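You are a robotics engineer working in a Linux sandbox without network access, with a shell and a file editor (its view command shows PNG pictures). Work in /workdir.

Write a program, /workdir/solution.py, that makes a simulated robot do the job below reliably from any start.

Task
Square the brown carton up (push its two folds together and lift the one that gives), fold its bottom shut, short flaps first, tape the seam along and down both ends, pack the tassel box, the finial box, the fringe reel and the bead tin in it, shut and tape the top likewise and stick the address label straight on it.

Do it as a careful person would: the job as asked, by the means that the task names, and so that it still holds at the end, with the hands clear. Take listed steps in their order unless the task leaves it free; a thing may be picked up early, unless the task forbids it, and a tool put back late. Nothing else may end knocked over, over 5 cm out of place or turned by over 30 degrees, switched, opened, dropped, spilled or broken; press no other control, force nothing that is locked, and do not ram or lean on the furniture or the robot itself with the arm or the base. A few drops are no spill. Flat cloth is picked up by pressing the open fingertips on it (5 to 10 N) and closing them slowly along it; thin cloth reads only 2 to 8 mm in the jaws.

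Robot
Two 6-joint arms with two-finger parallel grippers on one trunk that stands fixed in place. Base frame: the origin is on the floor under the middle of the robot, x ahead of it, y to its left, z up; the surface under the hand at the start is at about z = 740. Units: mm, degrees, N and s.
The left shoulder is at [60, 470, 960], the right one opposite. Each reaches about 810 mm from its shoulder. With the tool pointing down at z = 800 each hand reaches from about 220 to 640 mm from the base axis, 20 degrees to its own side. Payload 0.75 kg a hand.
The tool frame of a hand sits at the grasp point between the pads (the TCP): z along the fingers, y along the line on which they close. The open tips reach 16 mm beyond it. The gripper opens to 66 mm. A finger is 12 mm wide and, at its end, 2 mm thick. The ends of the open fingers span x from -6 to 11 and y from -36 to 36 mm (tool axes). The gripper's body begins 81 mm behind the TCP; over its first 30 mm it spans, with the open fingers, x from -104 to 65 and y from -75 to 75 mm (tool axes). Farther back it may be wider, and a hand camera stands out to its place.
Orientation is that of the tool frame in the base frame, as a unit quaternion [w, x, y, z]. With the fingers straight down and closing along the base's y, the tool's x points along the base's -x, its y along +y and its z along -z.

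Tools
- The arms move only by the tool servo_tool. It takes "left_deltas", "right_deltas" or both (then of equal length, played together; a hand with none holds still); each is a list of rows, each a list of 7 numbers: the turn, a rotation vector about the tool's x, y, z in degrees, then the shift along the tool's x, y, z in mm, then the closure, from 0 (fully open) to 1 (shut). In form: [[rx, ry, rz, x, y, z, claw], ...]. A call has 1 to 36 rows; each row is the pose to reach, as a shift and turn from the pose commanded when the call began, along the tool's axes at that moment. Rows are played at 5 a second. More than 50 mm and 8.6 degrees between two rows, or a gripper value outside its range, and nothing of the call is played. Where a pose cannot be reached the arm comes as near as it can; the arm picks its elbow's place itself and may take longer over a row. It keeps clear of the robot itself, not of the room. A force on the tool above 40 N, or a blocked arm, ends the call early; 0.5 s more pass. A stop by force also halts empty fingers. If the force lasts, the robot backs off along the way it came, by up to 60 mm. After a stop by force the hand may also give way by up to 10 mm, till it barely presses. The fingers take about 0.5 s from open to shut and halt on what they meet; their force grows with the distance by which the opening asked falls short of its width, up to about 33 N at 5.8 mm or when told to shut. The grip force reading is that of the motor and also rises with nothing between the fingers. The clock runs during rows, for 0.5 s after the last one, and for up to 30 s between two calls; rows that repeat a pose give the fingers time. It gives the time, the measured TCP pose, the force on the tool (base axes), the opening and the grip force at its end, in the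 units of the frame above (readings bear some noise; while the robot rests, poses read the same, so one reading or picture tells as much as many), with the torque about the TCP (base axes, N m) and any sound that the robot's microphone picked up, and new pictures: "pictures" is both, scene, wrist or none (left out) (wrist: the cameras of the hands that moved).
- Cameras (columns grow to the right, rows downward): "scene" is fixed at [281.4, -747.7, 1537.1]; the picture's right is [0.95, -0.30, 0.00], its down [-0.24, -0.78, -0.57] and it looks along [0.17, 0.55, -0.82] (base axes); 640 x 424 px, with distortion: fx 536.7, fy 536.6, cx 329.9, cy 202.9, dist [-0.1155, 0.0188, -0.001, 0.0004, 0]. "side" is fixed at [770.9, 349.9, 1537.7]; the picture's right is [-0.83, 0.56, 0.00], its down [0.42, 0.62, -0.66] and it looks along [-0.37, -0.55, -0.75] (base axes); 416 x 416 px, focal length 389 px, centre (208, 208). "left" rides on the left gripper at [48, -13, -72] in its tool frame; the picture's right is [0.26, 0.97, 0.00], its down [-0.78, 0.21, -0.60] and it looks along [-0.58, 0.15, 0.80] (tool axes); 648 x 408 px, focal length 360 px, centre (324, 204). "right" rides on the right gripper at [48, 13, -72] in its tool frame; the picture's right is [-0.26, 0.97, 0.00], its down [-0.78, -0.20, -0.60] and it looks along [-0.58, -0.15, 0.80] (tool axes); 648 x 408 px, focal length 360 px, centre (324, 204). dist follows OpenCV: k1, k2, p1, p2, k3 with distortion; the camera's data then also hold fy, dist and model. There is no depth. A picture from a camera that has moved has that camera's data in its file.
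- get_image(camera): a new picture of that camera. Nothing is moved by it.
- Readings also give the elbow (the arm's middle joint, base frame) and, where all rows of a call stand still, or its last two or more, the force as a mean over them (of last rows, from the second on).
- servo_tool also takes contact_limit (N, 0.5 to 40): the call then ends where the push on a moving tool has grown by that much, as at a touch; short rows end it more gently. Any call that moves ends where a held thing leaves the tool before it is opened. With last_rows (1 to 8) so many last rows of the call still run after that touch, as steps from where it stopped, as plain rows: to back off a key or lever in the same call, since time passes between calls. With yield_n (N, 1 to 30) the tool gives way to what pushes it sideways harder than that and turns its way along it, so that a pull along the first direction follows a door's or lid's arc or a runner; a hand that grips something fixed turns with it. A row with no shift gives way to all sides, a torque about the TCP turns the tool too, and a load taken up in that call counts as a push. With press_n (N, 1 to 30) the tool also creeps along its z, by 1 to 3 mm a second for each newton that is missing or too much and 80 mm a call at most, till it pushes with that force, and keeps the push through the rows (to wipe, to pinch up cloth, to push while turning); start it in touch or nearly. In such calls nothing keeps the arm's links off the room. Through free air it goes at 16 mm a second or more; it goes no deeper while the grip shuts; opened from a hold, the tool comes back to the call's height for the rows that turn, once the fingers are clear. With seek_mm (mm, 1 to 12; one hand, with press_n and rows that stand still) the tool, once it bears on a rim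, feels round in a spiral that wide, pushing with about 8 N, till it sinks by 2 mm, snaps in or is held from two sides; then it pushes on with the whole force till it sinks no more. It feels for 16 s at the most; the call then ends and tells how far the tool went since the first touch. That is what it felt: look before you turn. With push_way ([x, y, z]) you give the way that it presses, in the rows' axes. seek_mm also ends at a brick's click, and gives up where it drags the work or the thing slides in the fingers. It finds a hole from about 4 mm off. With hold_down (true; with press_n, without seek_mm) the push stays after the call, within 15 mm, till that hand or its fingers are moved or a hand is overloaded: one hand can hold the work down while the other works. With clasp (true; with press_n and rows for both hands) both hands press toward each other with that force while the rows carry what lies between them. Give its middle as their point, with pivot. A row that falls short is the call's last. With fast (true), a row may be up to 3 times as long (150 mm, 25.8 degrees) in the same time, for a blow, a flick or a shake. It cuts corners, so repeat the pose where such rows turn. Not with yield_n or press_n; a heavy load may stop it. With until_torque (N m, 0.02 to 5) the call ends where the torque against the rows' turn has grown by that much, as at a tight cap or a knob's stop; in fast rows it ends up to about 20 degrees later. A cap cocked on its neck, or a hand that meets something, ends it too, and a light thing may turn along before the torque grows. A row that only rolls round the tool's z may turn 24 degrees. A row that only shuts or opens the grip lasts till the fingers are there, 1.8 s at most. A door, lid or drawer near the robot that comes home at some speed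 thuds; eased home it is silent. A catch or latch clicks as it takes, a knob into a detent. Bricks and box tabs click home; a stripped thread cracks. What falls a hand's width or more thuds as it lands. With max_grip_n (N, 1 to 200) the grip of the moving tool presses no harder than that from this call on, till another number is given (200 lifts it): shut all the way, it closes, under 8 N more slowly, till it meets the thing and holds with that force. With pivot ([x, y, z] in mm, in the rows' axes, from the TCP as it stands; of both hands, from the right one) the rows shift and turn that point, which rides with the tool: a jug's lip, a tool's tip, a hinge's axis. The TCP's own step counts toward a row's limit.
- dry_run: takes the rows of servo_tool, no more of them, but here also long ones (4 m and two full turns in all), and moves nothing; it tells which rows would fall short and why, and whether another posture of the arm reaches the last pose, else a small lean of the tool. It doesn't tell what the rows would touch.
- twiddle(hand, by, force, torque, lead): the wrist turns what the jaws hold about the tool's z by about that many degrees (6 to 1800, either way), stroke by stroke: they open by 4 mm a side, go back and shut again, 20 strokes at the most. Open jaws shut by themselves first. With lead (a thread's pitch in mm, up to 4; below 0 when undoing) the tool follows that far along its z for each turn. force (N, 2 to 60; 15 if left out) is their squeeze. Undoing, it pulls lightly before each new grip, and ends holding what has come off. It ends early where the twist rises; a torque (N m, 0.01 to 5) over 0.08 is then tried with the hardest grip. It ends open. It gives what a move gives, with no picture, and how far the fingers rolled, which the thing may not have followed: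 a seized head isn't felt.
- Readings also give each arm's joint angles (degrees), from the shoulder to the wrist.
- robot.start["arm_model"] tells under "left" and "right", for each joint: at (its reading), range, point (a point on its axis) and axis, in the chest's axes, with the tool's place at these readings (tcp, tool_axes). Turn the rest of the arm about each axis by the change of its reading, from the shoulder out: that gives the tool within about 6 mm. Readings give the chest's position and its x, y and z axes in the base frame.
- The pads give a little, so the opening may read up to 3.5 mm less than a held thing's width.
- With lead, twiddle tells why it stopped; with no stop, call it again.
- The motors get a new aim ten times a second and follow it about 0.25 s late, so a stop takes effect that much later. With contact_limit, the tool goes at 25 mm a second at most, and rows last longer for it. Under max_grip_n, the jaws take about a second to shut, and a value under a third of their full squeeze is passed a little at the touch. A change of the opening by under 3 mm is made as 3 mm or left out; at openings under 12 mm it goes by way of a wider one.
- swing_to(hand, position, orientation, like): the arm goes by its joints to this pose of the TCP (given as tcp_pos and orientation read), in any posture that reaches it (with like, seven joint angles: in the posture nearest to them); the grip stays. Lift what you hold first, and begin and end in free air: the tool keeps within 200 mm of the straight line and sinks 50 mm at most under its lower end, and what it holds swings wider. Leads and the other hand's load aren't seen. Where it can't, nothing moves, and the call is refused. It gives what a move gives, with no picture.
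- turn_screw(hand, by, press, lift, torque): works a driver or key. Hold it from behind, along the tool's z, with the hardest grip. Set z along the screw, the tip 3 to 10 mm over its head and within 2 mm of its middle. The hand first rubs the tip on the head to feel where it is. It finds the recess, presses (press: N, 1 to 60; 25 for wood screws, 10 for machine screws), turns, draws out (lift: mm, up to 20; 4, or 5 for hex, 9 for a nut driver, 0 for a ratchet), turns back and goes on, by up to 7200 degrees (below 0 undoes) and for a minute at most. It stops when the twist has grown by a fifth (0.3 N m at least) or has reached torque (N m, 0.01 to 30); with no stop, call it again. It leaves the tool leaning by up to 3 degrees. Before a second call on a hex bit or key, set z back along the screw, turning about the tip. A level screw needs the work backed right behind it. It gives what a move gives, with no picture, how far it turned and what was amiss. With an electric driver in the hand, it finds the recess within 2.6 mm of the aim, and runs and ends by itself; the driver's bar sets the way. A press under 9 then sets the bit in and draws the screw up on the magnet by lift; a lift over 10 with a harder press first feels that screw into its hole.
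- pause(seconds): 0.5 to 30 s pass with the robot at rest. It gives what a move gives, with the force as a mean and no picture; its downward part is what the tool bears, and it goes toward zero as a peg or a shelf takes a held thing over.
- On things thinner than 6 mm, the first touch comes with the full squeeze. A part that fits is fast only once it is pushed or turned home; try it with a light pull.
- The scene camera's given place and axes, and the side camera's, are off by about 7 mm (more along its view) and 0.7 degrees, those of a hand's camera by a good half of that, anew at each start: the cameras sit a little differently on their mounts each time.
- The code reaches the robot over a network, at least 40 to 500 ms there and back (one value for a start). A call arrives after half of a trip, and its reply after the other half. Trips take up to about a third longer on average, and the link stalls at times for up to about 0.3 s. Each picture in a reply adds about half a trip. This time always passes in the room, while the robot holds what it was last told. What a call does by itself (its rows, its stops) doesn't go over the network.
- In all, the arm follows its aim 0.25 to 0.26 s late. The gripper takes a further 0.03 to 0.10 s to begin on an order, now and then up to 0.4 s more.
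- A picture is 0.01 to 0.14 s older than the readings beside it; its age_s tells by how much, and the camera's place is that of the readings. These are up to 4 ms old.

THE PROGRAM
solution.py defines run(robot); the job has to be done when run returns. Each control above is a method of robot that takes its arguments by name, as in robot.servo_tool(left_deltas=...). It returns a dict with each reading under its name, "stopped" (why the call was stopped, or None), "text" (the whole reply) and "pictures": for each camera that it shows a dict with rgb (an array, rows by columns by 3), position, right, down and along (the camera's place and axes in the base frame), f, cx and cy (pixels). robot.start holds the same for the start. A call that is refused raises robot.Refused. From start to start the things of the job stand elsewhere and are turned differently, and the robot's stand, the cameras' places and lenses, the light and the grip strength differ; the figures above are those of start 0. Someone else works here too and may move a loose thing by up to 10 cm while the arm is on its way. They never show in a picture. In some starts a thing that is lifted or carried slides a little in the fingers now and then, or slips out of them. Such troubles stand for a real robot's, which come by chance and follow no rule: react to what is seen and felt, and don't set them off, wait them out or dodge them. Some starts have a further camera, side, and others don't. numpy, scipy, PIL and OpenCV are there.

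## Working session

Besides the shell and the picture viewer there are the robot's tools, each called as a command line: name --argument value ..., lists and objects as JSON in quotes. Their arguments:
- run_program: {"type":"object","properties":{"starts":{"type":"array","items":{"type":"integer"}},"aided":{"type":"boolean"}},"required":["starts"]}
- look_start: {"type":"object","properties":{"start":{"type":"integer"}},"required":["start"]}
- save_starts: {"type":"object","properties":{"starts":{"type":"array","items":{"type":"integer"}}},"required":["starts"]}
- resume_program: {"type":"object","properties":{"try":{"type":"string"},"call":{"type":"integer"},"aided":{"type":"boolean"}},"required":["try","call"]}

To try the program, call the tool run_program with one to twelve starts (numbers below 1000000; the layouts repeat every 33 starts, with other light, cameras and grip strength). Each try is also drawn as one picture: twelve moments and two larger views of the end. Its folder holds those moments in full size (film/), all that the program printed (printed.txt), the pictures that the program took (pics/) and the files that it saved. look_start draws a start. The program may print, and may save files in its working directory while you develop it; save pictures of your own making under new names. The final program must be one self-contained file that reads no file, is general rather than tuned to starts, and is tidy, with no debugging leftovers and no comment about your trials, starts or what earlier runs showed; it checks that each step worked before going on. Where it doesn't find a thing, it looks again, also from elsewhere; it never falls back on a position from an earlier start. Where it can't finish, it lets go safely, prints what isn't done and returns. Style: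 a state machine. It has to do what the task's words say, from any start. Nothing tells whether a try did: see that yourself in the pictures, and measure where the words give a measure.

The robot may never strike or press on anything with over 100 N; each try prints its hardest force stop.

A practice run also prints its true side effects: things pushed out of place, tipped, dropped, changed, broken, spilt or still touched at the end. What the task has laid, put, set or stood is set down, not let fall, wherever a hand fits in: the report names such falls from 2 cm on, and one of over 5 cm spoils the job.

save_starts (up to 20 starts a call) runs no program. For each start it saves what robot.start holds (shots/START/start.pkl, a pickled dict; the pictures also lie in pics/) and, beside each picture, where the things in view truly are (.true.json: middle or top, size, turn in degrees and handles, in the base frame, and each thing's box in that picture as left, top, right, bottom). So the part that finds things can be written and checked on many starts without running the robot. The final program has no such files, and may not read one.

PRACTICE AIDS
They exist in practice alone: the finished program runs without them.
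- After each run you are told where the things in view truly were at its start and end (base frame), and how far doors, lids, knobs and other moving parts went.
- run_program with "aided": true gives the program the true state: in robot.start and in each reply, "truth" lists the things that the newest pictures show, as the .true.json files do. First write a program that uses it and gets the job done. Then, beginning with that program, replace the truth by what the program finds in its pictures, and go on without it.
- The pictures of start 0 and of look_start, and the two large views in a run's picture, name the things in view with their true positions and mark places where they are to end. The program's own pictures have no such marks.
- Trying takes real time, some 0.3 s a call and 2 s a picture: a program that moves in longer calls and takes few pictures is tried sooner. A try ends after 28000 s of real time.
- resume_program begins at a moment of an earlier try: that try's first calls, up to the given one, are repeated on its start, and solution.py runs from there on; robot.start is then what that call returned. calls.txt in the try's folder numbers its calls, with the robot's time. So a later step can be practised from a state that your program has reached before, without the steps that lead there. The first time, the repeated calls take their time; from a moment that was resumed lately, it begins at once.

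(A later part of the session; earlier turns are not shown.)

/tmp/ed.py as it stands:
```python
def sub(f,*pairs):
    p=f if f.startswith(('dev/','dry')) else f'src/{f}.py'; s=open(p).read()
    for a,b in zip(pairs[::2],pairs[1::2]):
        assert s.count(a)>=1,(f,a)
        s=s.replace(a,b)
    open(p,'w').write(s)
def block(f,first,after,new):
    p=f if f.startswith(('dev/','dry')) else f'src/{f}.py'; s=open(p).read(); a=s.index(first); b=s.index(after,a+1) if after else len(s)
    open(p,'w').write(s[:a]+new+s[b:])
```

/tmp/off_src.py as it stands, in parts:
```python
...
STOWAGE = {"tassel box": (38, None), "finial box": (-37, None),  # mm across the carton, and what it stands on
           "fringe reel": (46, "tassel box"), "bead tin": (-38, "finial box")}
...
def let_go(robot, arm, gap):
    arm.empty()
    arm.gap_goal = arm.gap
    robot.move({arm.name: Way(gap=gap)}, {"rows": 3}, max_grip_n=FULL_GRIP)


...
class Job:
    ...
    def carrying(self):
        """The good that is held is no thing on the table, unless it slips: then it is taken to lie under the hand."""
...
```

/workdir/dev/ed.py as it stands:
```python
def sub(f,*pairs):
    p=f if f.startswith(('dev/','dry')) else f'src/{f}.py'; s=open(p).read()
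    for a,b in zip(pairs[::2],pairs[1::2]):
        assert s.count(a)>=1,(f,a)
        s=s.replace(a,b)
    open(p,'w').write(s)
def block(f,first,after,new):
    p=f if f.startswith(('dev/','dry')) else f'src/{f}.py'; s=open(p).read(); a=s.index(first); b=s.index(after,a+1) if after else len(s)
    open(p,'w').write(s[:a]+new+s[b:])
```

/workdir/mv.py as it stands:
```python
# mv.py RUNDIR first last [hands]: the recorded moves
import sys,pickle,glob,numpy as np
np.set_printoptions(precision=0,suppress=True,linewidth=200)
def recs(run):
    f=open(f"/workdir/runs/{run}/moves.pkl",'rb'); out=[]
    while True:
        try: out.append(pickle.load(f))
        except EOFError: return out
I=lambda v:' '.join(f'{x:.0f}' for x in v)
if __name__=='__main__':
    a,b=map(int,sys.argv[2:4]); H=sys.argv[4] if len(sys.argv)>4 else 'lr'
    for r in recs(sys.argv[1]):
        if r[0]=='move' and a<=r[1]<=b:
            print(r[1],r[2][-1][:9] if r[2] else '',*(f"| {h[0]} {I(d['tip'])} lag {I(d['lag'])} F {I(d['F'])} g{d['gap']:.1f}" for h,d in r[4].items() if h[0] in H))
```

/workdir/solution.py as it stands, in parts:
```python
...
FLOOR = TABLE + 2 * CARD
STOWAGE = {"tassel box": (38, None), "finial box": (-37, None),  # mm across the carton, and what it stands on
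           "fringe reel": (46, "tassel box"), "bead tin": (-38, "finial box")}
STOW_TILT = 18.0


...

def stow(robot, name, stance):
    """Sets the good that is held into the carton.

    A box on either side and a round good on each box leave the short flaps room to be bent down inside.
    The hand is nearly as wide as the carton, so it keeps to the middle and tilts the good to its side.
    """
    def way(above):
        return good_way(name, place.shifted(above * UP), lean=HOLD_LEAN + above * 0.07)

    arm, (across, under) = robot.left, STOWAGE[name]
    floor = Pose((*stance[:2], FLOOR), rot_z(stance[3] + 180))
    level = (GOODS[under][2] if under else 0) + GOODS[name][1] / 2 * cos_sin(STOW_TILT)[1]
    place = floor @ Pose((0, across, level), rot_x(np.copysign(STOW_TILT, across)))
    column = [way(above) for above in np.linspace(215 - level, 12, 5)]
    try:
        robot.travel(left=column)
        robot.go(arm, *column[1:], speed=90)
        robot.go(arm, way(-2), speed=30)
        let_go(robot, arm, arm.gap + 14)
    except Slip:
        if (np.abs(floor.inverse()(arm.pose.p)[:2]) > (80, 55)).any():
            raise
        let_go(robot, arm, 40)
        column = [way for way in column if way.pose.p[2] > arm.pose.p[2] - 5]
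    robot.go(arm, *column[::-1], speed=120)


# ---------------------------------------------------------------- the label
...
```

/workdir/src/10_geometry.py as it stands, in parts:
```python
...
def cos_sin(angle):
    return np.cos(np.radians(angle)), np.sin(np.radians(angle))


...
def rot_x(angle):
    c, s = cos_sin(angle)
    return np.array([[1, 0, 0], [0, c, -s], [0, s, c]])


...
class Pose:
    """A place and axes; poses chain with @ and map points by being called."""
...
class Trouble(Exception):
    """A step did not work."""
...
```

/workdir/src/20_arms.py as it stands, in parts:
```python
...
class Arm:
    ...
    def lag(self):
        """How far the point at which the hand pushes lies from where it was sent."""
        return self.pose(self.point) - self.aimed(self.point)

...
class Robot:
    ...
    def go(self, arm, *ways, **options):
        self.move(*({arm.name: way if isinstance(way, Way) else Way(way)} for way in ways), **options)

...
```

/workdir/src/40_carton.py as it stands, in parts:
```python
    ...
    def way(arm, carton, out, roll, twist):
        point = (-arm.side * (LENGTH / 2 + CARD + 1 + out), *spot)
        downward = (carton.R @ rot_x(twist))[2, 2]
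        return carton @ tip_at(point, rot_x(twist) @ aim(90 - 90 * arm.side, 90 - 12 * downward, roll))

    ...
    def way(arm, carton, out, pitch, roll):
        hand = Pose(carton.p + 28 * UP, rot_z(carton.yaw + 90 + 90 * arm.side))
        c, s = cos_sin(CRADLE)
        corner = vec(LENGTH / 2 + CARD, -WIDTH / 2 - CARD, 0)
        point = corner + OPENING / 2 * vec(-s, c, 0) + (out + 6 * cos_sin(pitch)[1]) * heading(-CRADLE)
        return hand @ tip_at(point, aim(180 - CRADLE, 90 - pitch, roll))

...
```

```bash
cd /workdir; for s in 49 69 75 72 66 89; do echo == $s; python3 mv.py 081_start$s 170 330 l | grep -i stow | cut -c1-220; done
```

```text
== 49
199 stow | l 387 -50 966 lag -2 -1 -1 F -5 13 -2 g46.8
200 stow | l 388 -50 772 lag -1 -1 1 F -7 17 1 g46.8
201 stow | l 388 -51 759 lag -1 -2 1 F -4 8 3 g46.8
202 stow | l 387 -52 759 lag -2 -3 2 F -1 4 2 g60.8
203 stow | l 387 -51 962 lag -2 -2 -5 F 3 -5 -4 g60.8
212 stow | l 328 -87 973 lag -1 0 1 F -5 10 -2 g44.4
213 stow | l 327 -85 774 lag -2 2 -2 F -9 15 2 g44.4
214 stow | l 330 -89 764 lag -0 -1 3 F -10 14 4 g44.4
215 stow | l 330 -90 765 lag 1 -2 3 F -4 8 4 g58.4
216 stow | l 332 -86 967 lag 2 2 -5 F 0 0 -6 g58.4
225 stow | l 398 -45 976 lag -0 0 2 F 1 -2 2 g48.7
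226 stow | l 403 -48 830 lag 5 -3 20 F -8 16 12 g48.7
227 stow | l 407 -51 829 lag 9 -6 33 F -9 16 19 g48.7
228 stow | l 407 -51 829 lag 9 -6 33 F 2 -2 1 g62.7
229 stow | l 394 -38 973 lag -4 7 -1 F 4 -7 -2 g62.7
239 stow | l 333 -92 969 lag -3 -2 -2 F -9 13 -4 g51.4
240 stow | l 332 -91 811 lag -3 -0 -0 F -11 16 0 g51.4
241 stow | l 334 -91 798 lag -2 -0 1 F -8 12 1 g51.4
242 stow | l 334 -92 799 lag -2 -1 2 F -11 15 3 g65.2
243 stow | l 337 -90 968 lag 2 0 -2 F 7 -12 -1 g65.4
== 69
194 stow | l 387 -49 966 lag -1 1 -0 F -6 14 -3 g46.6
195 stow | l 388 -49 773 lag -1 0 2 F -8 16 4 g46.6
196 stow | l 388 -49 759 lag -1 0 2 F -8 16 2 g46.6
197 stow | l 388 -50 760 lag -0 -1 3 F -8 14 3 g60.7
198 stow | l 387 -50 962 lag -2 -0 -5 F 0 -0 -6 g60.7
207 stow | l 327 -89 969 lag -3 -2 -2 F -5 8 -2 g44.4
208 stow | l 329 -87 775 lag -1 1 -0 F -9 14 0 g44.4
209 stow | l 329 -88 762 lag -1 -0 1 F -10 14 4 g44.4
210 stow | l 329 -89 763 lag -0 -1 2 F -8 13 3 g58.5
211 stow | l 330 -88 967 lag 1 -1 -4 F 2 0 -5 g58.5
220 stow | l 391 -48 974 lag -2 -1 -0 F -7 15 -3 g48.5
221 stow | l 397 -51 830 lag 3 -5 20 F -10 15 12 g48.5
222 stow | l 402 -54 829 lag 8 -8 33 F -10 17 20 g48.5
223 stow | l 402 -54 829 lag 9 -8 33 F -5 8 19 g62.5
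224 stow | l 390 -50 969 lag -3 -3 -5 F 0 -1 -5 g62.5
233 stow | l 327 -91 967 lag -4 -0 -4 F -4 7 -2 g50.0
234 stow | l 329 -91 810 lag -1 0 -1 F -9 15 2 g50.0
235 stow | l 330 -91 797 lag -1 -0 0 F -10 15 1 g50.0
236 stow | l 329 -92 797 lag -2 -1 0 F -6 10 2 g64.0
237 stow | l 332 -91 967 lag 1 -0 -3 F 3 -2 -4 g64.0
== 75
225 stow | l 385 -51 967 lag -2 0 1 F -2 2 2 g46.8
226 stow | l 385 -52 772 lag -2 -1 1 F -7 17 2 g46.8
227 stow | l 386 -53 759 lag -2 -2 1 F -8 15 3 g46.8
228 stow | l 386 -54 760 lag -2 -3 3 F -9 16 4 g60.8
229 stow | l 385 -52 963 lag -2 -1 -3 F 0 -1 -5 g60.8
238 stow | l 324 -92 970 lag -4 -2 -2 F -2 2 0 g44.4
239 stow | l 326 -88 774 lag -2 2 -1 F -10 16 2 g44.4
240 stow | l 327 -90 762 lag -2 -0 0 F -11 14 3 g44.2
241 stow | l 326 -91 761 lag -2 -1 -0 F -1 2 0 g58.4
242 stow | l 328 -89 967 lag -0 1 -4 F 0 0 -6 g58.2
251 stow | l 391 -51 976 lag -1 -2 2 F -4 10 -1 g49.2
252 stow | l 396 -54 830 lag 4 -5 21 F -10 15 12 g49.2
253 stow | l 400 -56 829 lag 8 -8 34 F -10 17 20 g49.2
254 stow | l 401 -58 829 lag 9 -9 34 F -0 -5 20 g63.2
255 stow | l 389 -49 970 lag -3 -1 -5 F -1 -1 -6 g63.2
264 stow | l 328 -94 971 lag -3 -0 -0 F 1 -1 4 g51.2
265 stow | l 329 -93 810 lag -1 1 -0 F -11 16 1 g51.2
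266 stow | l 329 -95 801 lag -1 -1 4 F -12 16 3 g51.2
267 stow | l 329 -95 801 lag -1 -1 4 F -3 3 0 g65.2
268 stow | l 332 -92 967 lag 1 2 -4 F 2 -1 -5 g65.2
== 72
182 stow | l 386 -50 969 lag -1 -0 2 F -0 -1 4 g47.0
183 stow | l 384 -50 772 lag -2 -0 1 F -8 15 3 g47.0
184 stow | l 384 -50 759 lag -2 -0 2 F -6 12 3 g47.0
185 stow | l 386 -52 759 lag -1 -2 2 F -6 15 3 g60.8
186 stow | l 386 -50 965 lag -0 -0 -2 F 1 -1 -5 g60.8
195 stow | l 324 -89 967 lag -4 -1 -4 F -9 13 -4 g44.5
196 stow | l 327 -88 775 lag -1 1 -1 F -10 14 2 g44.5
197 stow | l 327 -89 765 lag -1 -1 3 F -10 14 3 g44.5
198 stow | l 327 -90 765 lag -1 -1 3 F -9 14 4 g58.3
199 stow | l 328 -90 968 lag 0 -2 -4 F 2 -1 -5 g58.3
208 stow | l 388 -49 976 lag -5 -3 2 F -0 -1 3 g47.7
209 stow | l 389 -48 812 lag -4 -2 3 F -8 15 2 g47.7
210 stow | l 388 -49 798 lag -4 -3 2 F -6 14 2 g47.7
211 stow | l 389 -49 797 lag -3 -3 2 F -8 16 1 g61.7
212 stow | l 389 -47 968 lag -3 -1 -6 F 0 -1 -6 g61.7
221 stow | l 323 -88 970 lag -5 0 -0 F 0 -2 3 g50.0
222 stow | l 326 -88 811 lag -1 -0 -0 F -9 13 1 g50.0
223 stow | l 326 -88 797 lag -1 0 0 F -8 12 2 g49.9
224 stow | l 326 -89 798 lag -1 -1 1 F -8 12 1 g64.1
225 stow | l 327 -88 967 lag -1 -0 -4 F 1 -1 -5 g63.9
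== 66
266 stow | l 386 -52 966 lag -1 -1 -0 F -1 4 0 g46.6
267 stow | l 385 -53 771 lag -2 -2 0 F -7 16 2 g46.6
268 stow | l 386 -55 764 lag -1 -4 7 F -9 17 7 g46.6
269 stow | l 386 -54 761 lag -1 -3 4 F -6 13 2 g60.7
270 stow | l 386 -52 961 lag -1 -1 -6 F -1 1 -7 g60.7
283 stow | l 327 -89 969 lag -1 1 -3 F -6 12 -3 g44.4
284 stow | l 327 -88 774 lag -1 1 -1 F -10 15 1 g44.4
285 stow | l 327 -91 763 lag -1 -1 1 F -10 16 2 g44.4
286 stow | l 328 -91 762 lag -0 -1 1 F -9 13 2 g58.1
287 stow | l 331 -90 967 lag 3 -0 -5 F 1 0 -6 g58.5
296 stow | l 391 -48 977 lag -1 -0 2 F 1 -2 4 g48.5
297 stow | l 390 -49 811 lag -2 -2 2 F -8 15 1 g48.5
298 stow | l 390 -50 798 lag -2 -2 3 F -6 9 2 g47.7
299 stow | l 391 -50 798 lag -1 -2 2 F -7 12 2 g61.8
300 stow | l 391 -48 970 lag -1 0 -5 F 0 0 -6 g61.8
309 stow | l 323 -93 970 lag -4 -3 -0 F -8 12 -4 g50.0
310 stow | l 327 -88 810 lag 0 2 -1 F -10 15 0 g50.0
311 stow | l 327 -90 798 lag 0 -0 1 F -10 16 2 g50.0
312 stow | l 328 -91 800 lag 1 -1 3 F -10 15 2 g64.0
313 stow | l 330 -90 968 lag 3 -1 -3 F 1 0 -6 g64.0
== 89
196 stow | l 386 -54 968 lag -4 -3 1 F -0 1 3 g46.9
197 stow | l 386 -53 774 lag -4 -2 3 F -7 13 2 g46.9
198 stow | l 388 -55 759 lag -1 -3 2 F -7 16 4 g46.9
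199 stow | l 389 -55 760 lag -0 -3 3 F -2 4 3 g60.9
200 stow | l 387 -52 962 lag -2 -0 -4 F 0 -0 -5 g60.9
209 stow | l 332 -91 971 lag 2 -1 -0 F -4 8 -1 g44.4
210 stow | l 330 -91 774 lag 0 -1 -1 F -10 14 0 g44.4
211 stow | l 329 -91 763 lag -1 -1 2 F -10 14 3 g44.4
212 stow | l 329 -92 764 lag -1 -2 2 F -1 1 1 g58.1
213 stow | l 332 -90 965 lag 2 0 -6 F 0 -1 -5 g58.4
222 stow | l 394 -49 975 lag -4 -2 1 F 1 -1 2 g47.9
223 stow | l 393 -49 811 lag -5 -3 2 F -7 15 2 g47.9
224 stow | l 395 -49 798 lag -3 -2 2 F -8 16 1 g47.9
225 stow | l 395 -49 798 lag -3 -3 2 F -7 14 1 g61.9
226 stow | l 396 -48 974 lag -2 -1 -1 F -0 -1 -5 g61.9
235 stow | l 335 -89 971 lag 1 -1 1 F 1 -1 2 g50.8
236 stow | l 332 -89 812 lag -2 -1 1 F -10 13 1 g50.8
237 stow | l 333 -89 798 lag -1 -1 1 F -10 14 1 g50.8
238 stow | l 332 -90 798 lag -2 -2 1 F 1 -3 0 g64.8
239 stow | l 335 -88 967 lag 1 -0 -3 F 3 -3 -5 g64.8
```

```bash
cd /workdir; grep -n "GOODS =" -A4 src/*.py; grep -n "^CARD\|^LENGTH\|^WIDTH\|^HEIGHT\|^FLAP\|^TABLE\|^PACK\|^CARTON" src/*.py; sed -n 1,60p src/40_carton.py; cat src/85_job.py | sed -n 1,400p
```

```text
src/35_things.py:10:GOODS = {"tassel box": (90, 48, 30), "finial box": (75, 45, 35), "fringe reel": (54, 54, 38), "bead tin": (54, 54, 34)}
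src/35_things.py-11-LABEL = (114.5, 76.5, 75.0)  # the third is its height on the feeder; its x runs from the free end onto the feeder
src/35_things.py-12-
src/35_things.py-13-
src/35_things.py-14-def carton_parts(carton, wall=90.0, top=(0, 0, 0, 0), bottom=(0, 0, 0, 0)):
src/10_geometry.py:22:TABLE = 740.0
src/35_things.py:5:LENGTH, WIDTH, CARD, FLAP, SLOT = 240.0, 170.0, 3.5, 85.0, 3.0  # inside measures; the card's thickness
src/80_places.py:5:PACKING_PLACE = vec(360, -72, 122)  # near enough for it to reach the floor
src/80_places.py:19:PACKING_ZONE = zone(0, 0, 247 + 110, 177 + 110)
# ---------------------------------------------------------------- handling the carton
# The seam's frame: origin amid the upper opening at the long flaps' hinges, x along the seam, z up.

CLASP = 12.0  # N
CREASE = 9.0  # N at the fingertips that fold a long flap
HOLDING, ASTRIDE = 23.0, 42.0  # N and mm between the fingers that hold both long flaps down
SPRUNG = 50.0  # degrees at which a long flap comes to rest once it has been folded
BOTTOM_SEAM = Pose(-LONG_HINGE * UP, rot_x(180))  # in the carton's frame
TURNING_HEIGHT = 955.0  # of its middle, so that the flaps swing clear of the label's feeder
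CRADLE = 22.0  # degrees from the carton's length at which a hand meets a corner


def seam_of(stance):
    return Pose(stance[:3] + LONG_HINGE * UP, rot_z(stance[3]))


def raised(way, by):
    return Way(way.pose.shifted(by * UP), gap=way.gap)


def pin_way(place, across, height=9.0, push=0.0):
    """The left hand on the flat carton, which it helps to turn."""
    return Way(tip_at(on_table(*place)((LENGTH / 2 - 28, across, height)), aim(-70, 38, -90)), 0, -push * UP)


def best_pin(robot, places, leave_out=()):
    """How well the left hand gets at the flat carton in all these places, and where across it."""
    def ease(across):
        track = left.best_track([pin_way(place, across).pose for place in places])
        free = min(robot.clearance(left, q, leave_out=("carton", "table", *leave_out)) for q in track)
        return min(*map(left.room, track), free, 12) - across / 50

    left = robot.left
    return max((ease(across), across) for across in (0, 35, 70))


def drag_carton(robot, start, stops):
    """Presses on the flat carton and draws it over the table by way of the stops; gives the last one.

    Turning it takes both hands: while the left one cannot get at it, it is only drawn to the first stop.
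    """
    def leg(place, height, push=0.0):
        spot = (-200 if turning else (LENGTH - FLAT_LENGTH) / 2, 0, height)
        ways = {"right": Way(on_table(*place) @ tip_at(spot, aim(30 - start[2], 0)), OPENING, -push * UP),
                "left": pin_way(place, across, height, push)}
        return {name: ways[name] for name in HANDS if turning or name == "right"}

    ease, across = best_pin(robot, (start, *stops))
    turning = abs(stops[-1][2] - start[2]) > 3
    if turning and ease < 3:
        turning, stops = False, stops[:1]
    end = stops[-1]
    outline = (leg(start, 60), leg(start, 10), leg(end, 10))
    robot.travel(**{name: [ways[name] for ways in outline] for name in outline[0]})
    robot.move(leg(start, 11), leg(start, 9, 9), *(leg(stop, 9, 9) for stop in stops), leg(end, 14), speed=60, spin=15)
    robot.move(leg(end, 70))
    return end


def stop_way(place, out=0.0, height=0.0, down=0.0, push=0.0):
# ---------------------------------------------------------------- the job

FOLD_PUSH = 17.0  # N at the first try
STARTED = 10.0  # degrees between the walls, from which a light push opens them further
SQUARED = 60.0  # degrees between the walls, from which the clasp does the rest
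DROOPS = (2, 2, 4, 0)  # degrees of the gun in the fingers that each strip on a seam allows for
TRIES = 4  # at a step
DRAGS = 6  # of the flat carton
MOST_TROUBLES = 12


class Job:
    """A state machine. A state acts, checks and names the next state; after a trouble it comes again."""

    def __init__(self, link):
        self.robot = Robot(link)
        self.scene = Scene(self.robot)
        self.table = self.plan = self.gun_home = self.gun_level = self.hold = self.picked_at = self.label_grip = None
        self.doubts = []  # the looks that the carton may have since it was handled
        self.shots = []  # the last pictures of it
        self.packed, self.gun_out = [], False
        self.tries = Counter()
        self.begin("bottom")

    def begin(self, end):
        self.end = end  # of the carton, which is to be closed next
        self.short, self.rests = 0, dict.fromkeys(HANDS, 0)  # the angles of its short flaps and of each hand's long one
        self.level = False  # the short flaps are taken to lie low enough for the long ones
        self.unbroken = False  # a strip of tape has been heard to run all the way

    def run(self):
        state, troubles = self.survey, 0
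        try:
            while state:
                try:
                    state = state()
                except Trouble as why:
                    print(f"{state.__name__}: {why}")
                    troubles += 1
                    if troubles > MOST_TROUBLES:
                        raise GiveUp("too much has gone wrong")
                    self.recover()
        except GiveUp as why:
            print(f"Not done: the job from the step '{state.__name__}' at the carton's {self.end} on ({why}).")
            self.withdraw()

    def attempt(self, step, most=TRIES):
        self.tries[step, self.end] += 1
        if self.tries[step, self.end] > most:
            raise GiveUp(f"cannot {step}")
        return self.tries[step, self.end]

    def recover(self):
        """Backs both hands out of whatever they were doing."""
        robot = self.robot
        for arm in robot.arms.values():
            if not arm.held and arm.gap > arm.gap_goal + 8:
                with suppress(Trouble):
                    let_go(robot, arm, OPENING)
        with suppress(Trouble):
            robot.move({name: Way(arm.pose @ Pose((0, 0, -20))) for name, arm in robot.arms.items()}, speed=60)
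        for arm in robot.arms.values():
            with suppress(Trouble):
                rise = min(1000 - arm.pose.p[2], 200)
                robot.go(arm, *(arm.hover(arm.goal, share * rise) for share in (0.3, 0.6, 1)), speed=100)
                robot.swing(arm, arm.read)

    def withdraw(self):
        """Puts down what is held and takes the hands away."""
        for _ in range(3):
            self.recover()
            with suppress(Trouble):
                if self.holding():
                    self.set_aside()
                if self.holding_gun():
                    self.lay_gun_down()
                break
        for arm in self.robot.arms.values():
            with suppress(Trouble):
                if not arm.held:
                    stand_by(self.robot, arm)

    # The carton

    def carton(self):
        """The carton; the free hands look at it anew if it has been handled."""
        if self.doubts:
            robot, middle = self.robot, np.vstack(self.scene["carton"].parts()).mean(0)
            free = [arm for arm in robot.arms.values() if not arm.busy]
            self.shots = []
            if len(free) == 1:
                self.shots += look_from(robot, **{free[0].name: carton_view(robot, free[0], middle, -50, 130, 420)})
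            self.shots += look_from(robot, **{arm.name: carton_view(robot, arm, middle) for arm in free})
            if not self.scene.see("carton", self.shots, self.doubts):
                self.shots = self.scene.search("carton", self.doubts)
            self.doubts = []
        return self.scene["carton"]

    def expect(self, place, *looks):
        self.scene.note("carton", Thing(looks[0], *place[:3]))
        self.doubts = list(looks)

    def standing(self, shut=False):
        """The standing carton's look, with the long flaps shut or at rest."""
        return standing_look(self.end, self.short, *((90, 90) if shut else self.rests.values()))

    def stance(self):
        carton = self.carton()
        return stance_of(carton.look.up, *carton.values[:4])

    def is_at(self, place, within):
        return (np.abs(self.carton().values[:3] - place) <= within).all()

    def is_shut(self):
        seam = seam_of(self.stance())
        shut = is_shut(self.shots[-1], seam)
        self.scene.see("carton", self.shots, [self.standing(shut)])
        return shut

    def bring_to(self, place, within=(14, 14, 6)):
        """Slides the standing carton to a place."""
        while not self.is_at(place, within):
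            self.attempt("slide the carton", 10)
            look, start = self.carton().look, self.stance()
            self.doubts = [look]
            slide_carton(self.robot, start, stance_of(self.end, *place))
            self.expect(place, look)

    # The goods

    def holding(self):
        return self.hold is not None and self.hold.arm.held > 0 and not self.holding_gun()

    def fetch(self, name):
        def hover(place):
            self.hold = hold_for(self.robot, name, place)
            stand_by(self.robot, self.robot.other(self.hold.arm))
            self.hold.hover(place)
            return self.hold.arm

        if not self.holding():
            self.picked_at = self.scene.approach(name, hover)
            self.hold.pick(self.picked_at)

    @contextmanager
    def carrying(self):
        """The good that is held is no thing on the table, unless it slips: then it is taken to lie under the hand."""
        name, look = self.hold.name, LOOKS[self.hold.name]
        self.scene.forget(name)
        try:
            yield
        except Slip:
            self.scene.note(name, Thing(look, *self.hold.arm.pose.p[:2], self.picked_at.yaw))
            raise

    def set_aside(self):
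        """Puts the good that is held where the work leaves it alone, or back if that has not worked.

        The right hand only hands it on.
        """
        hold = self.hold
        hold.tries += 1
        place = self.plan.parking(hold, self.picked_at.p, self.table) if hold.tries % 2 else self.picked_at
        with self.carrying():
            hold.put(place)
        self.scene.note(hold.name, Thing(LOOKS[hold.name], *place.p[:2], place.yaw))
        if hold.tries > 1:
            self.scene.confirm([name for name in GOODS if name not in self.packed])

    # The tape gun

    def holding_gun(self):
        return self.robot.right.held == HANDLE_WIDTH

    def fetch_gun(self):
        robot, scene = self.robot, self.scene
        gun = scene.approach("tape gun", lambda place: hover_over_gun(robot, place))
        self.gun_home, self.gun_out = self.gun_home or scene["tape gun"], True
        self.gun_level = feel_handle(robot, gun) * UP
        take_gun(robot, gun.shifted(self.gun_level))
        scene.forget("tape gun")

    def lay_gun_down(self):
        self.scene.forget("tape gun")
        return_gun(self.robot, self.gun_home.place.shifted(self.gun_level))
        self.scene.note("tape gun", self.gun_home)
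        self.gun_out = False

    # The label

    def label_left_behind(self, shots):
        feeder = self.scene["label"]
        label = locate(shots, [feeder.look], self.scene.others("label"), feeder.values)
        return label is not None and label.place.apart(feeder.place)[0] < 20

    # The states

    def survey(self):
        self.attempt("make out the things on the table", 2)
        robot, scene = self.robot, self.scene
        for arm in robot.arms.values():
            robot.swing(arm, arm.read)
        shots = look_round(robot)
        for name, thing in calibrate(shots, list(robot.arms.values())).items():
            scene.note(name, thing)
        for name in LOOKS:
            if name not in scene.things:
                scene.search(name)
        self.table = table_in(shots, scene.things.values())
        return self.make_room

    def make_room(self):
        """Sets aside the goods that are in the way."""
        self.carton()
        self.plan = plan = Plan(self.scene)
        plan.choose_opening()
        if not self.holding() and not plan.in_the_way():
            self.scene.confirm(GOODS)
        names = [name for name in plan.in_the_way() if self.tries[f"set the {name} aside", self.end] < TRIES]
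        if not self.holding() and not names:
            return self.draw_near
        name = self.hold.name if self.holding() else names[0]
        self.attempt(f"set the {name} aside", 2 * TRIES)
        self.fetch(name)
        self.set_aside()
        return self.make_room

    def draw_near(self):
        """Draws the flat carton to where both hands can open it."""
        if self.doubts:
            return self.make_room
        carton, plan = self.carton(), self.plan
        if not plan.drag or self.tries["drag the carton", self.end] == DRAGS:
            return self.square_up
        self.attempt("drag the carton", DRAGS)
        self.doubts = [carton.look]
        self.expect(drag_carton(self.robot, carton.values[:3], plan.drag), lying_look(FLAT, 1))
        return self.draw_near

    def square_up(self):
        carton = self.carton()
        wall = carton.values[3]
        if wall > SQUARED:
            return self.stand_up
        if wall < STARTED:
            tries = self.attempt("make the folds give", 6)
            self.doubts = looks = [lying_look(angle, 8) for angle in (20, 4)]
            start_folds(self.robot, carton.place, max(wall, FLAT), min(FOLD_PUSH + 4 * (tries - 1), 32))
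        else:
            self.attempt("square the carton up")
            self.doubts = looks = [lying_look(angle, 10) for angle in (74, 45, 20)]
            square_carton(self.robot, carton.place, wall)
        self.expect(carton.values, *looks)
        return self.square_up

    def stand_up(self):
        """The clasp also makes the carton truly square."""
        carton = self.carton()
        slant = abs(carton.values[3] - 90)
        if carton.look.up == "bottom" and slant < 10 and self.is_at(STANDING_PLACE, (25, 25, 12)):
            return self.fold_short
        if carton.look.up == "side" and carton.values[3] < SQUARED:
            return self.square_up
        self.attempt("stand the carton on its top", 6)
        start = self.stance()
        self.doubts = looks = [self.standing(), lying_look(74, 10)]
        wide = 25 + 55 * np.tan(np.radians(slant))
        turn_carton(self.robot, start, stance_of("bottom", *STANDING_PLACE), (0, 180), (20, -15), wide)
        self.expect(STANDING_PLACE, *looks)
        return self.stand_up

    def fold_short(self):
        tries = self.attempt("fold the short flaps", 5)
        limp = self.end == "bottom" and not self.short
        if not limp:
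            self.bring_to(STANDING_PLACE if self.end == "bottom" else PACKING_PLACE, (25, 25, 12))
        elif abs(self.carton().values[3] - 90) > 10 or not self.is_at(STANDING_PLACE, (25, 25, 12)):
            return self.stand_up
        place, seam = self.carton().values[:3], seam_of(self.stance())
        self.doubts = [self.standing(), *[standing_look("bottom", 0, 0, 0, 115)] * limp]
        if fold_short_flaps(self.robot, seam, limp, (0, -5, 5)[(tries - 1) % 3]):
            self.doubts[0] = standing_look(self.end, 90, 0, 0)
            if self.is_at(place, (25, 25, 12)):
                self.short, self.level = 90, True
                return self.fold_long
        return self.fold_short

    def fold_long(self):
        if not self.level and not any(self.rests.values()):
            return self.fold_short
        self.attempt("fold the long flaps", 6)
        if self.doubts:
            self.doubts = [self.standing()]
        self.bring_to(self.plan.closing, (9, 9, 4))
        place, seam = self.carton().values[:3], seam_of(self.stance())
        self.doubts, self.level = [self.standing()], False
        fold_long_flaps(self.robot, seam, self.rests)
        self.expect(place + FOLD_DRIFT, self.standing(shut=True), self.standing())
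        return self.tape

    def tape(self):
        """The left hand holds the long flaps down till the tape does."""
        if not self.robot.left.busy:
            return self.put_gun_back
        self.attempt("get at the seam", 7)
        if not self.is_shut():
            raise Trouble("the long flaps are not shut")
        seam, rack = seam_of(self.stance()), np.clip(0.8 * (90 - self.carton().values[3]), -3, 3)
        if None in wall_tilts(self.robot.right, seam):
            raise Trouble("the seam is out of the gun's reach")
        self.doubts = [self.standing(shut=True), self.standing()]
        self.fetch_gun()
        droop = DROOPS[self.attempt("tape the seam", len(DROOPS)) - 1]
        self.unbroken |= tape_seam(self.robot, seam, rack, droop)
        return self.put_gun_back

    def put_gun_back(self):
        if self.gun_out:
            self.attempt("put the tape gun back", 6)
            stand_by(self.robot, self.robot.left)
            if not self.holding_gun():
                self.fetch_gun()
            self.lay_gun_down()
        self.doubts = [self.standing(shut=True), self.standing()]
        return self.check_tape

    def check_tape(self):
        """The strip has to show all the way; unless it was also heard to run unbroken, more of them are laid."""
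        if not self.is_shut():
            return self.fold_long
        robot, seam, strips = self.robot, seam_of(self.stance()), self.tries["tape the seam", self.end]
        end_view = carton_view(robot, robot.right, seam((-60, 0, 0)), 90, 280, 220)
        share = tape_share(self.shots + look_from(robot, right=end_view), seam)
        whole = share > 0.92 if self.unbroken else share == 1 and strips > 2
        if whole or strips >= len(DROOPS):
            if not whole:
                print(f"Not done: the tape on the carton's {self.end} is not whole.")
            return self.turn_over if self.end == "bottom" else self.peel_label
        self.bring_to(self.plan.closing + FOLD_DRIFT, (12, 12, 4))
        hold_down(robot, seam_of(self.stance()))
        self.doubts = [self.standing(shut=True)]
        return self.tape

    def turn_over(self):
        """The carton's outline is much the same whichever side is up, so the tape has to tell."""
        def tape_seen(look):
            fits = self.scene.see("carton", self.shots, [look])
            return fits and tape_share(self.shots, pose_of(self.stance()) @ BOTTOM_SEAM)

        place = self.plan.turning
        looks = [standing_look("top", 0, 0, 0), lying_look(90, 2, 90), self.standing(shut=True)]
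        if self.doubts:
            self.carton()
            self.scene.see("carton", self.shots, [max(looks, key=lambda look: min(tape_seen(look), 0.5))])
        if self.carton().look.up == "top":
            self.begin("top")
            return self.pack
        self.attempt("turn the carton over")
        if self.carton().look.up == "bottom":
            self.bring_to(place, (20, 20, 6))
        start, self.doubts = self.stance(), looks
        turn_carton(self.robot, start, stance_of("top", *place), range(-30, 31, 10), (0, 25))
        self.expect(place, *looks)
        return self.turn_over

    def pack(self):
        for name in GOODS:
            if name not in self.packed:
                self.attempt(f"pack the {name}", 5)
                if self.holding() and not self.is_at(PACKING_PLACE, (15, 15, 8)):
                    self.set_aside()
                self.bring_to(PACKING_PLACE, (15, 15, 8))
                stance = self.stance()
                self.fetch(name)
                if not self.hold.fit_to_stow:
                    self.set_aside()
                    return self.pack
                self.doubts = [self.standing()]
                with self.carrying():
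                    stow(self.robot, name, stance)
                self.packed.append(name)
                return self.pack
        return self.fold_short

    def peel_label(self):
        robot, scene, self.hold = self.robot, self.scene, None
        spot = seam_of(self.stance()) @ LABEL_SPOT
        label = scene.approach("label", lambda place: hover_over_label(robot, place)).shifted(LABEL[2] * UP)
        self.label_grip, before, ease = label_grip(robot, label, spot)
        aside = self.plan.closing - (0, 50, 0)
        crowded = ease < 9 and self.carton().values[1] > aside[1] + 20
        if crowded and self.plan.clearance(zones_at(aside, *CLOSING_ZONES)) > 5:
            self.bring_to(aside)
            return self.peel_label
        self.attempt("peel the label off")
        take_label(robot, label, self.label_grip, before)
        return self.lay_label

    def lay_label(self):
        self.attempt("stick the label on")
```

```bash
cd /workdir; cat > /tmp/e.py <<'EOF'
exec(open('dev/ed.py').read())
sub('60_goods','''STOWAGE = {"tassel box": (38, None), "finial box": (-37, None),  # mm across the carton, and what it stands on
           "fringe reel": (46, "tassel box"), "bead tin": (-38, "finial box")}
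STOW_TILT = 18.0
''','''STOWAGE = {"tassel box": (38, 19, None),  # mm across the carton, the tilt it goes in with, and what it stands on
           "finial box": (-37, -18, None),
           "fringe reel": (45, 23, "tassel box"),
           "bead tin": (-38, -18, "finial box")}
''',
'def stow(robot, name, stance):','def stow(robot, name, stance, inward):',
'''    arm, (across, under) = robot.left, STOWAGE[name]''','''    arm, (across, tilt, under) = robot.left, STOWAGE[name]''',
'''GOODS[name][1] / 2 * cos_sin(STOW_TILT)[1]
    place = floor @ Pose((0, across, level), rot_x(np.copysign(STOW_TILT, across)))''',
'''GOODS[name][1] / 2 * cos_sin(abs(tilt))[1]
    place = floor @ Pose((0, across - np.sign(across) * inward, level), rot_x(tilt))''',
'''        robot.go(arm, way(-2), speed=30)
        let_go(robot, arm, arm.gap + 14)
''','''        if arm.lag[2] < 8:
            robot.go(arm, way(-2), speed=30)
            let_go(robot, arm, arm.gap + 14)
''',
'''    robot.go(arm, *column[::-1], speed=120)''','''    robot.go(arm, *column[::-1], speed=120)
    if arm.held:
        raise Trouble(f"something keeps the {name} from going down into the carton")''')
sub('85_job','''                with self.carrying():
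                    stow(self.robot, name, stance)''','''                self.hold.tries += 1
                with self.carrying():
                    stow(self.robot, name, stance, (0, 8, -6)[(self.hold.tries - 1) % 3])''')
EOF
python3 /tmp/e.py; python3 dev/wrap.py; cat mk.sh final.sh dryall.sh; sed -n 1,200p dev/tail.py 2>/dev/null | head -150; ls dev; cat runs/081_start69/ck.txt | tr '\n' ';'
```

```text
#!/bin/bash
# mk.sh ['python line' | file].. : solution.py = sources + dev wrapper + extras
cd /workdir; (for f in src/[1-8]*.py dev/dev.py; do cat $f; echo; echo; done; for x in "$@"; do if [ -f "$x" ]; then cat "$x"; else echo "$x"; fi; done) > solution.py; python3 -m py_compile solution.py
#!/bin/bash
# final.sh : solution.py = the sources alone
cd /workdir; python3 - <<'P'
import glob
open('solution.py','w').write('\n\n\n'.join(open(f).read().strip('\n') for f in sorted(glob.glob('src/[1-8]*.py')))+'\n')
P
python3 -m py_compile solution.py
#!/bin/bash
cd /workdir; (python3 dry.py $(seq 0 16) > /tmp/d1.txt 2>&1 &  python3 dry.py $(seq 17 32) > /tmp/d2.txt 2>&1; wait); cat /tmp/d1.txt /tmp/d2.txt | sed "s/[(),']//g; s/ l 15//g; s/  */ /g; s/ [0-9]*s [0-9]*c cpu[0-9]*//; s/ E \[.*turn \[[^]]*\]//" | grep -v -E "^ (take_gun|return_gun|hover_over_gun) " | cut -c1-200
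a1.py
a2.py
c1.py
cal.json
ck.py
col.py
dev.py
ed.py
l1.py
layouts.pkl
mklay.py
off.py
old
ref54.pkl
resume.txt
seetest.py
snd.py
t1.py
t10.py
t2.py
t3.py
t4.py
t5.py
t6.py
t7.py
t8.py
t9.py
tables.pkl
wrap.py
x1.py
x2.py
x3.py
0 0.0 survey;23 39.5 make_room;34 79.6 make_room;44 99.0 make_room;54 120.5 make_room;64 143.8 make_room;68 149.9 draw_near;68 149.9 square_up;74 173.4 square_up;84 198.6 square_up;87 202.2 stand_up;90 220.3 stand_up;93 228.6 fold_short;100 255.8 fold_long;117 315.2 tape;154 412.6 put_gun_back;161 435.2 check_tape;167 449.0 turn_over;180 495.7 turn_over;183 501.6 pack;198 548.2 pack;211 578.5 pack;224 607.0 pack;237 636.0 pack;237 636.0 fold_short;247 660.6 fold_long;266 720.9 tape;305 820.9 put_gun_back;312 843.3 check_tape;317 855.4 peel_label;326 875.9 lay_label;336 906.0 check_label;
```

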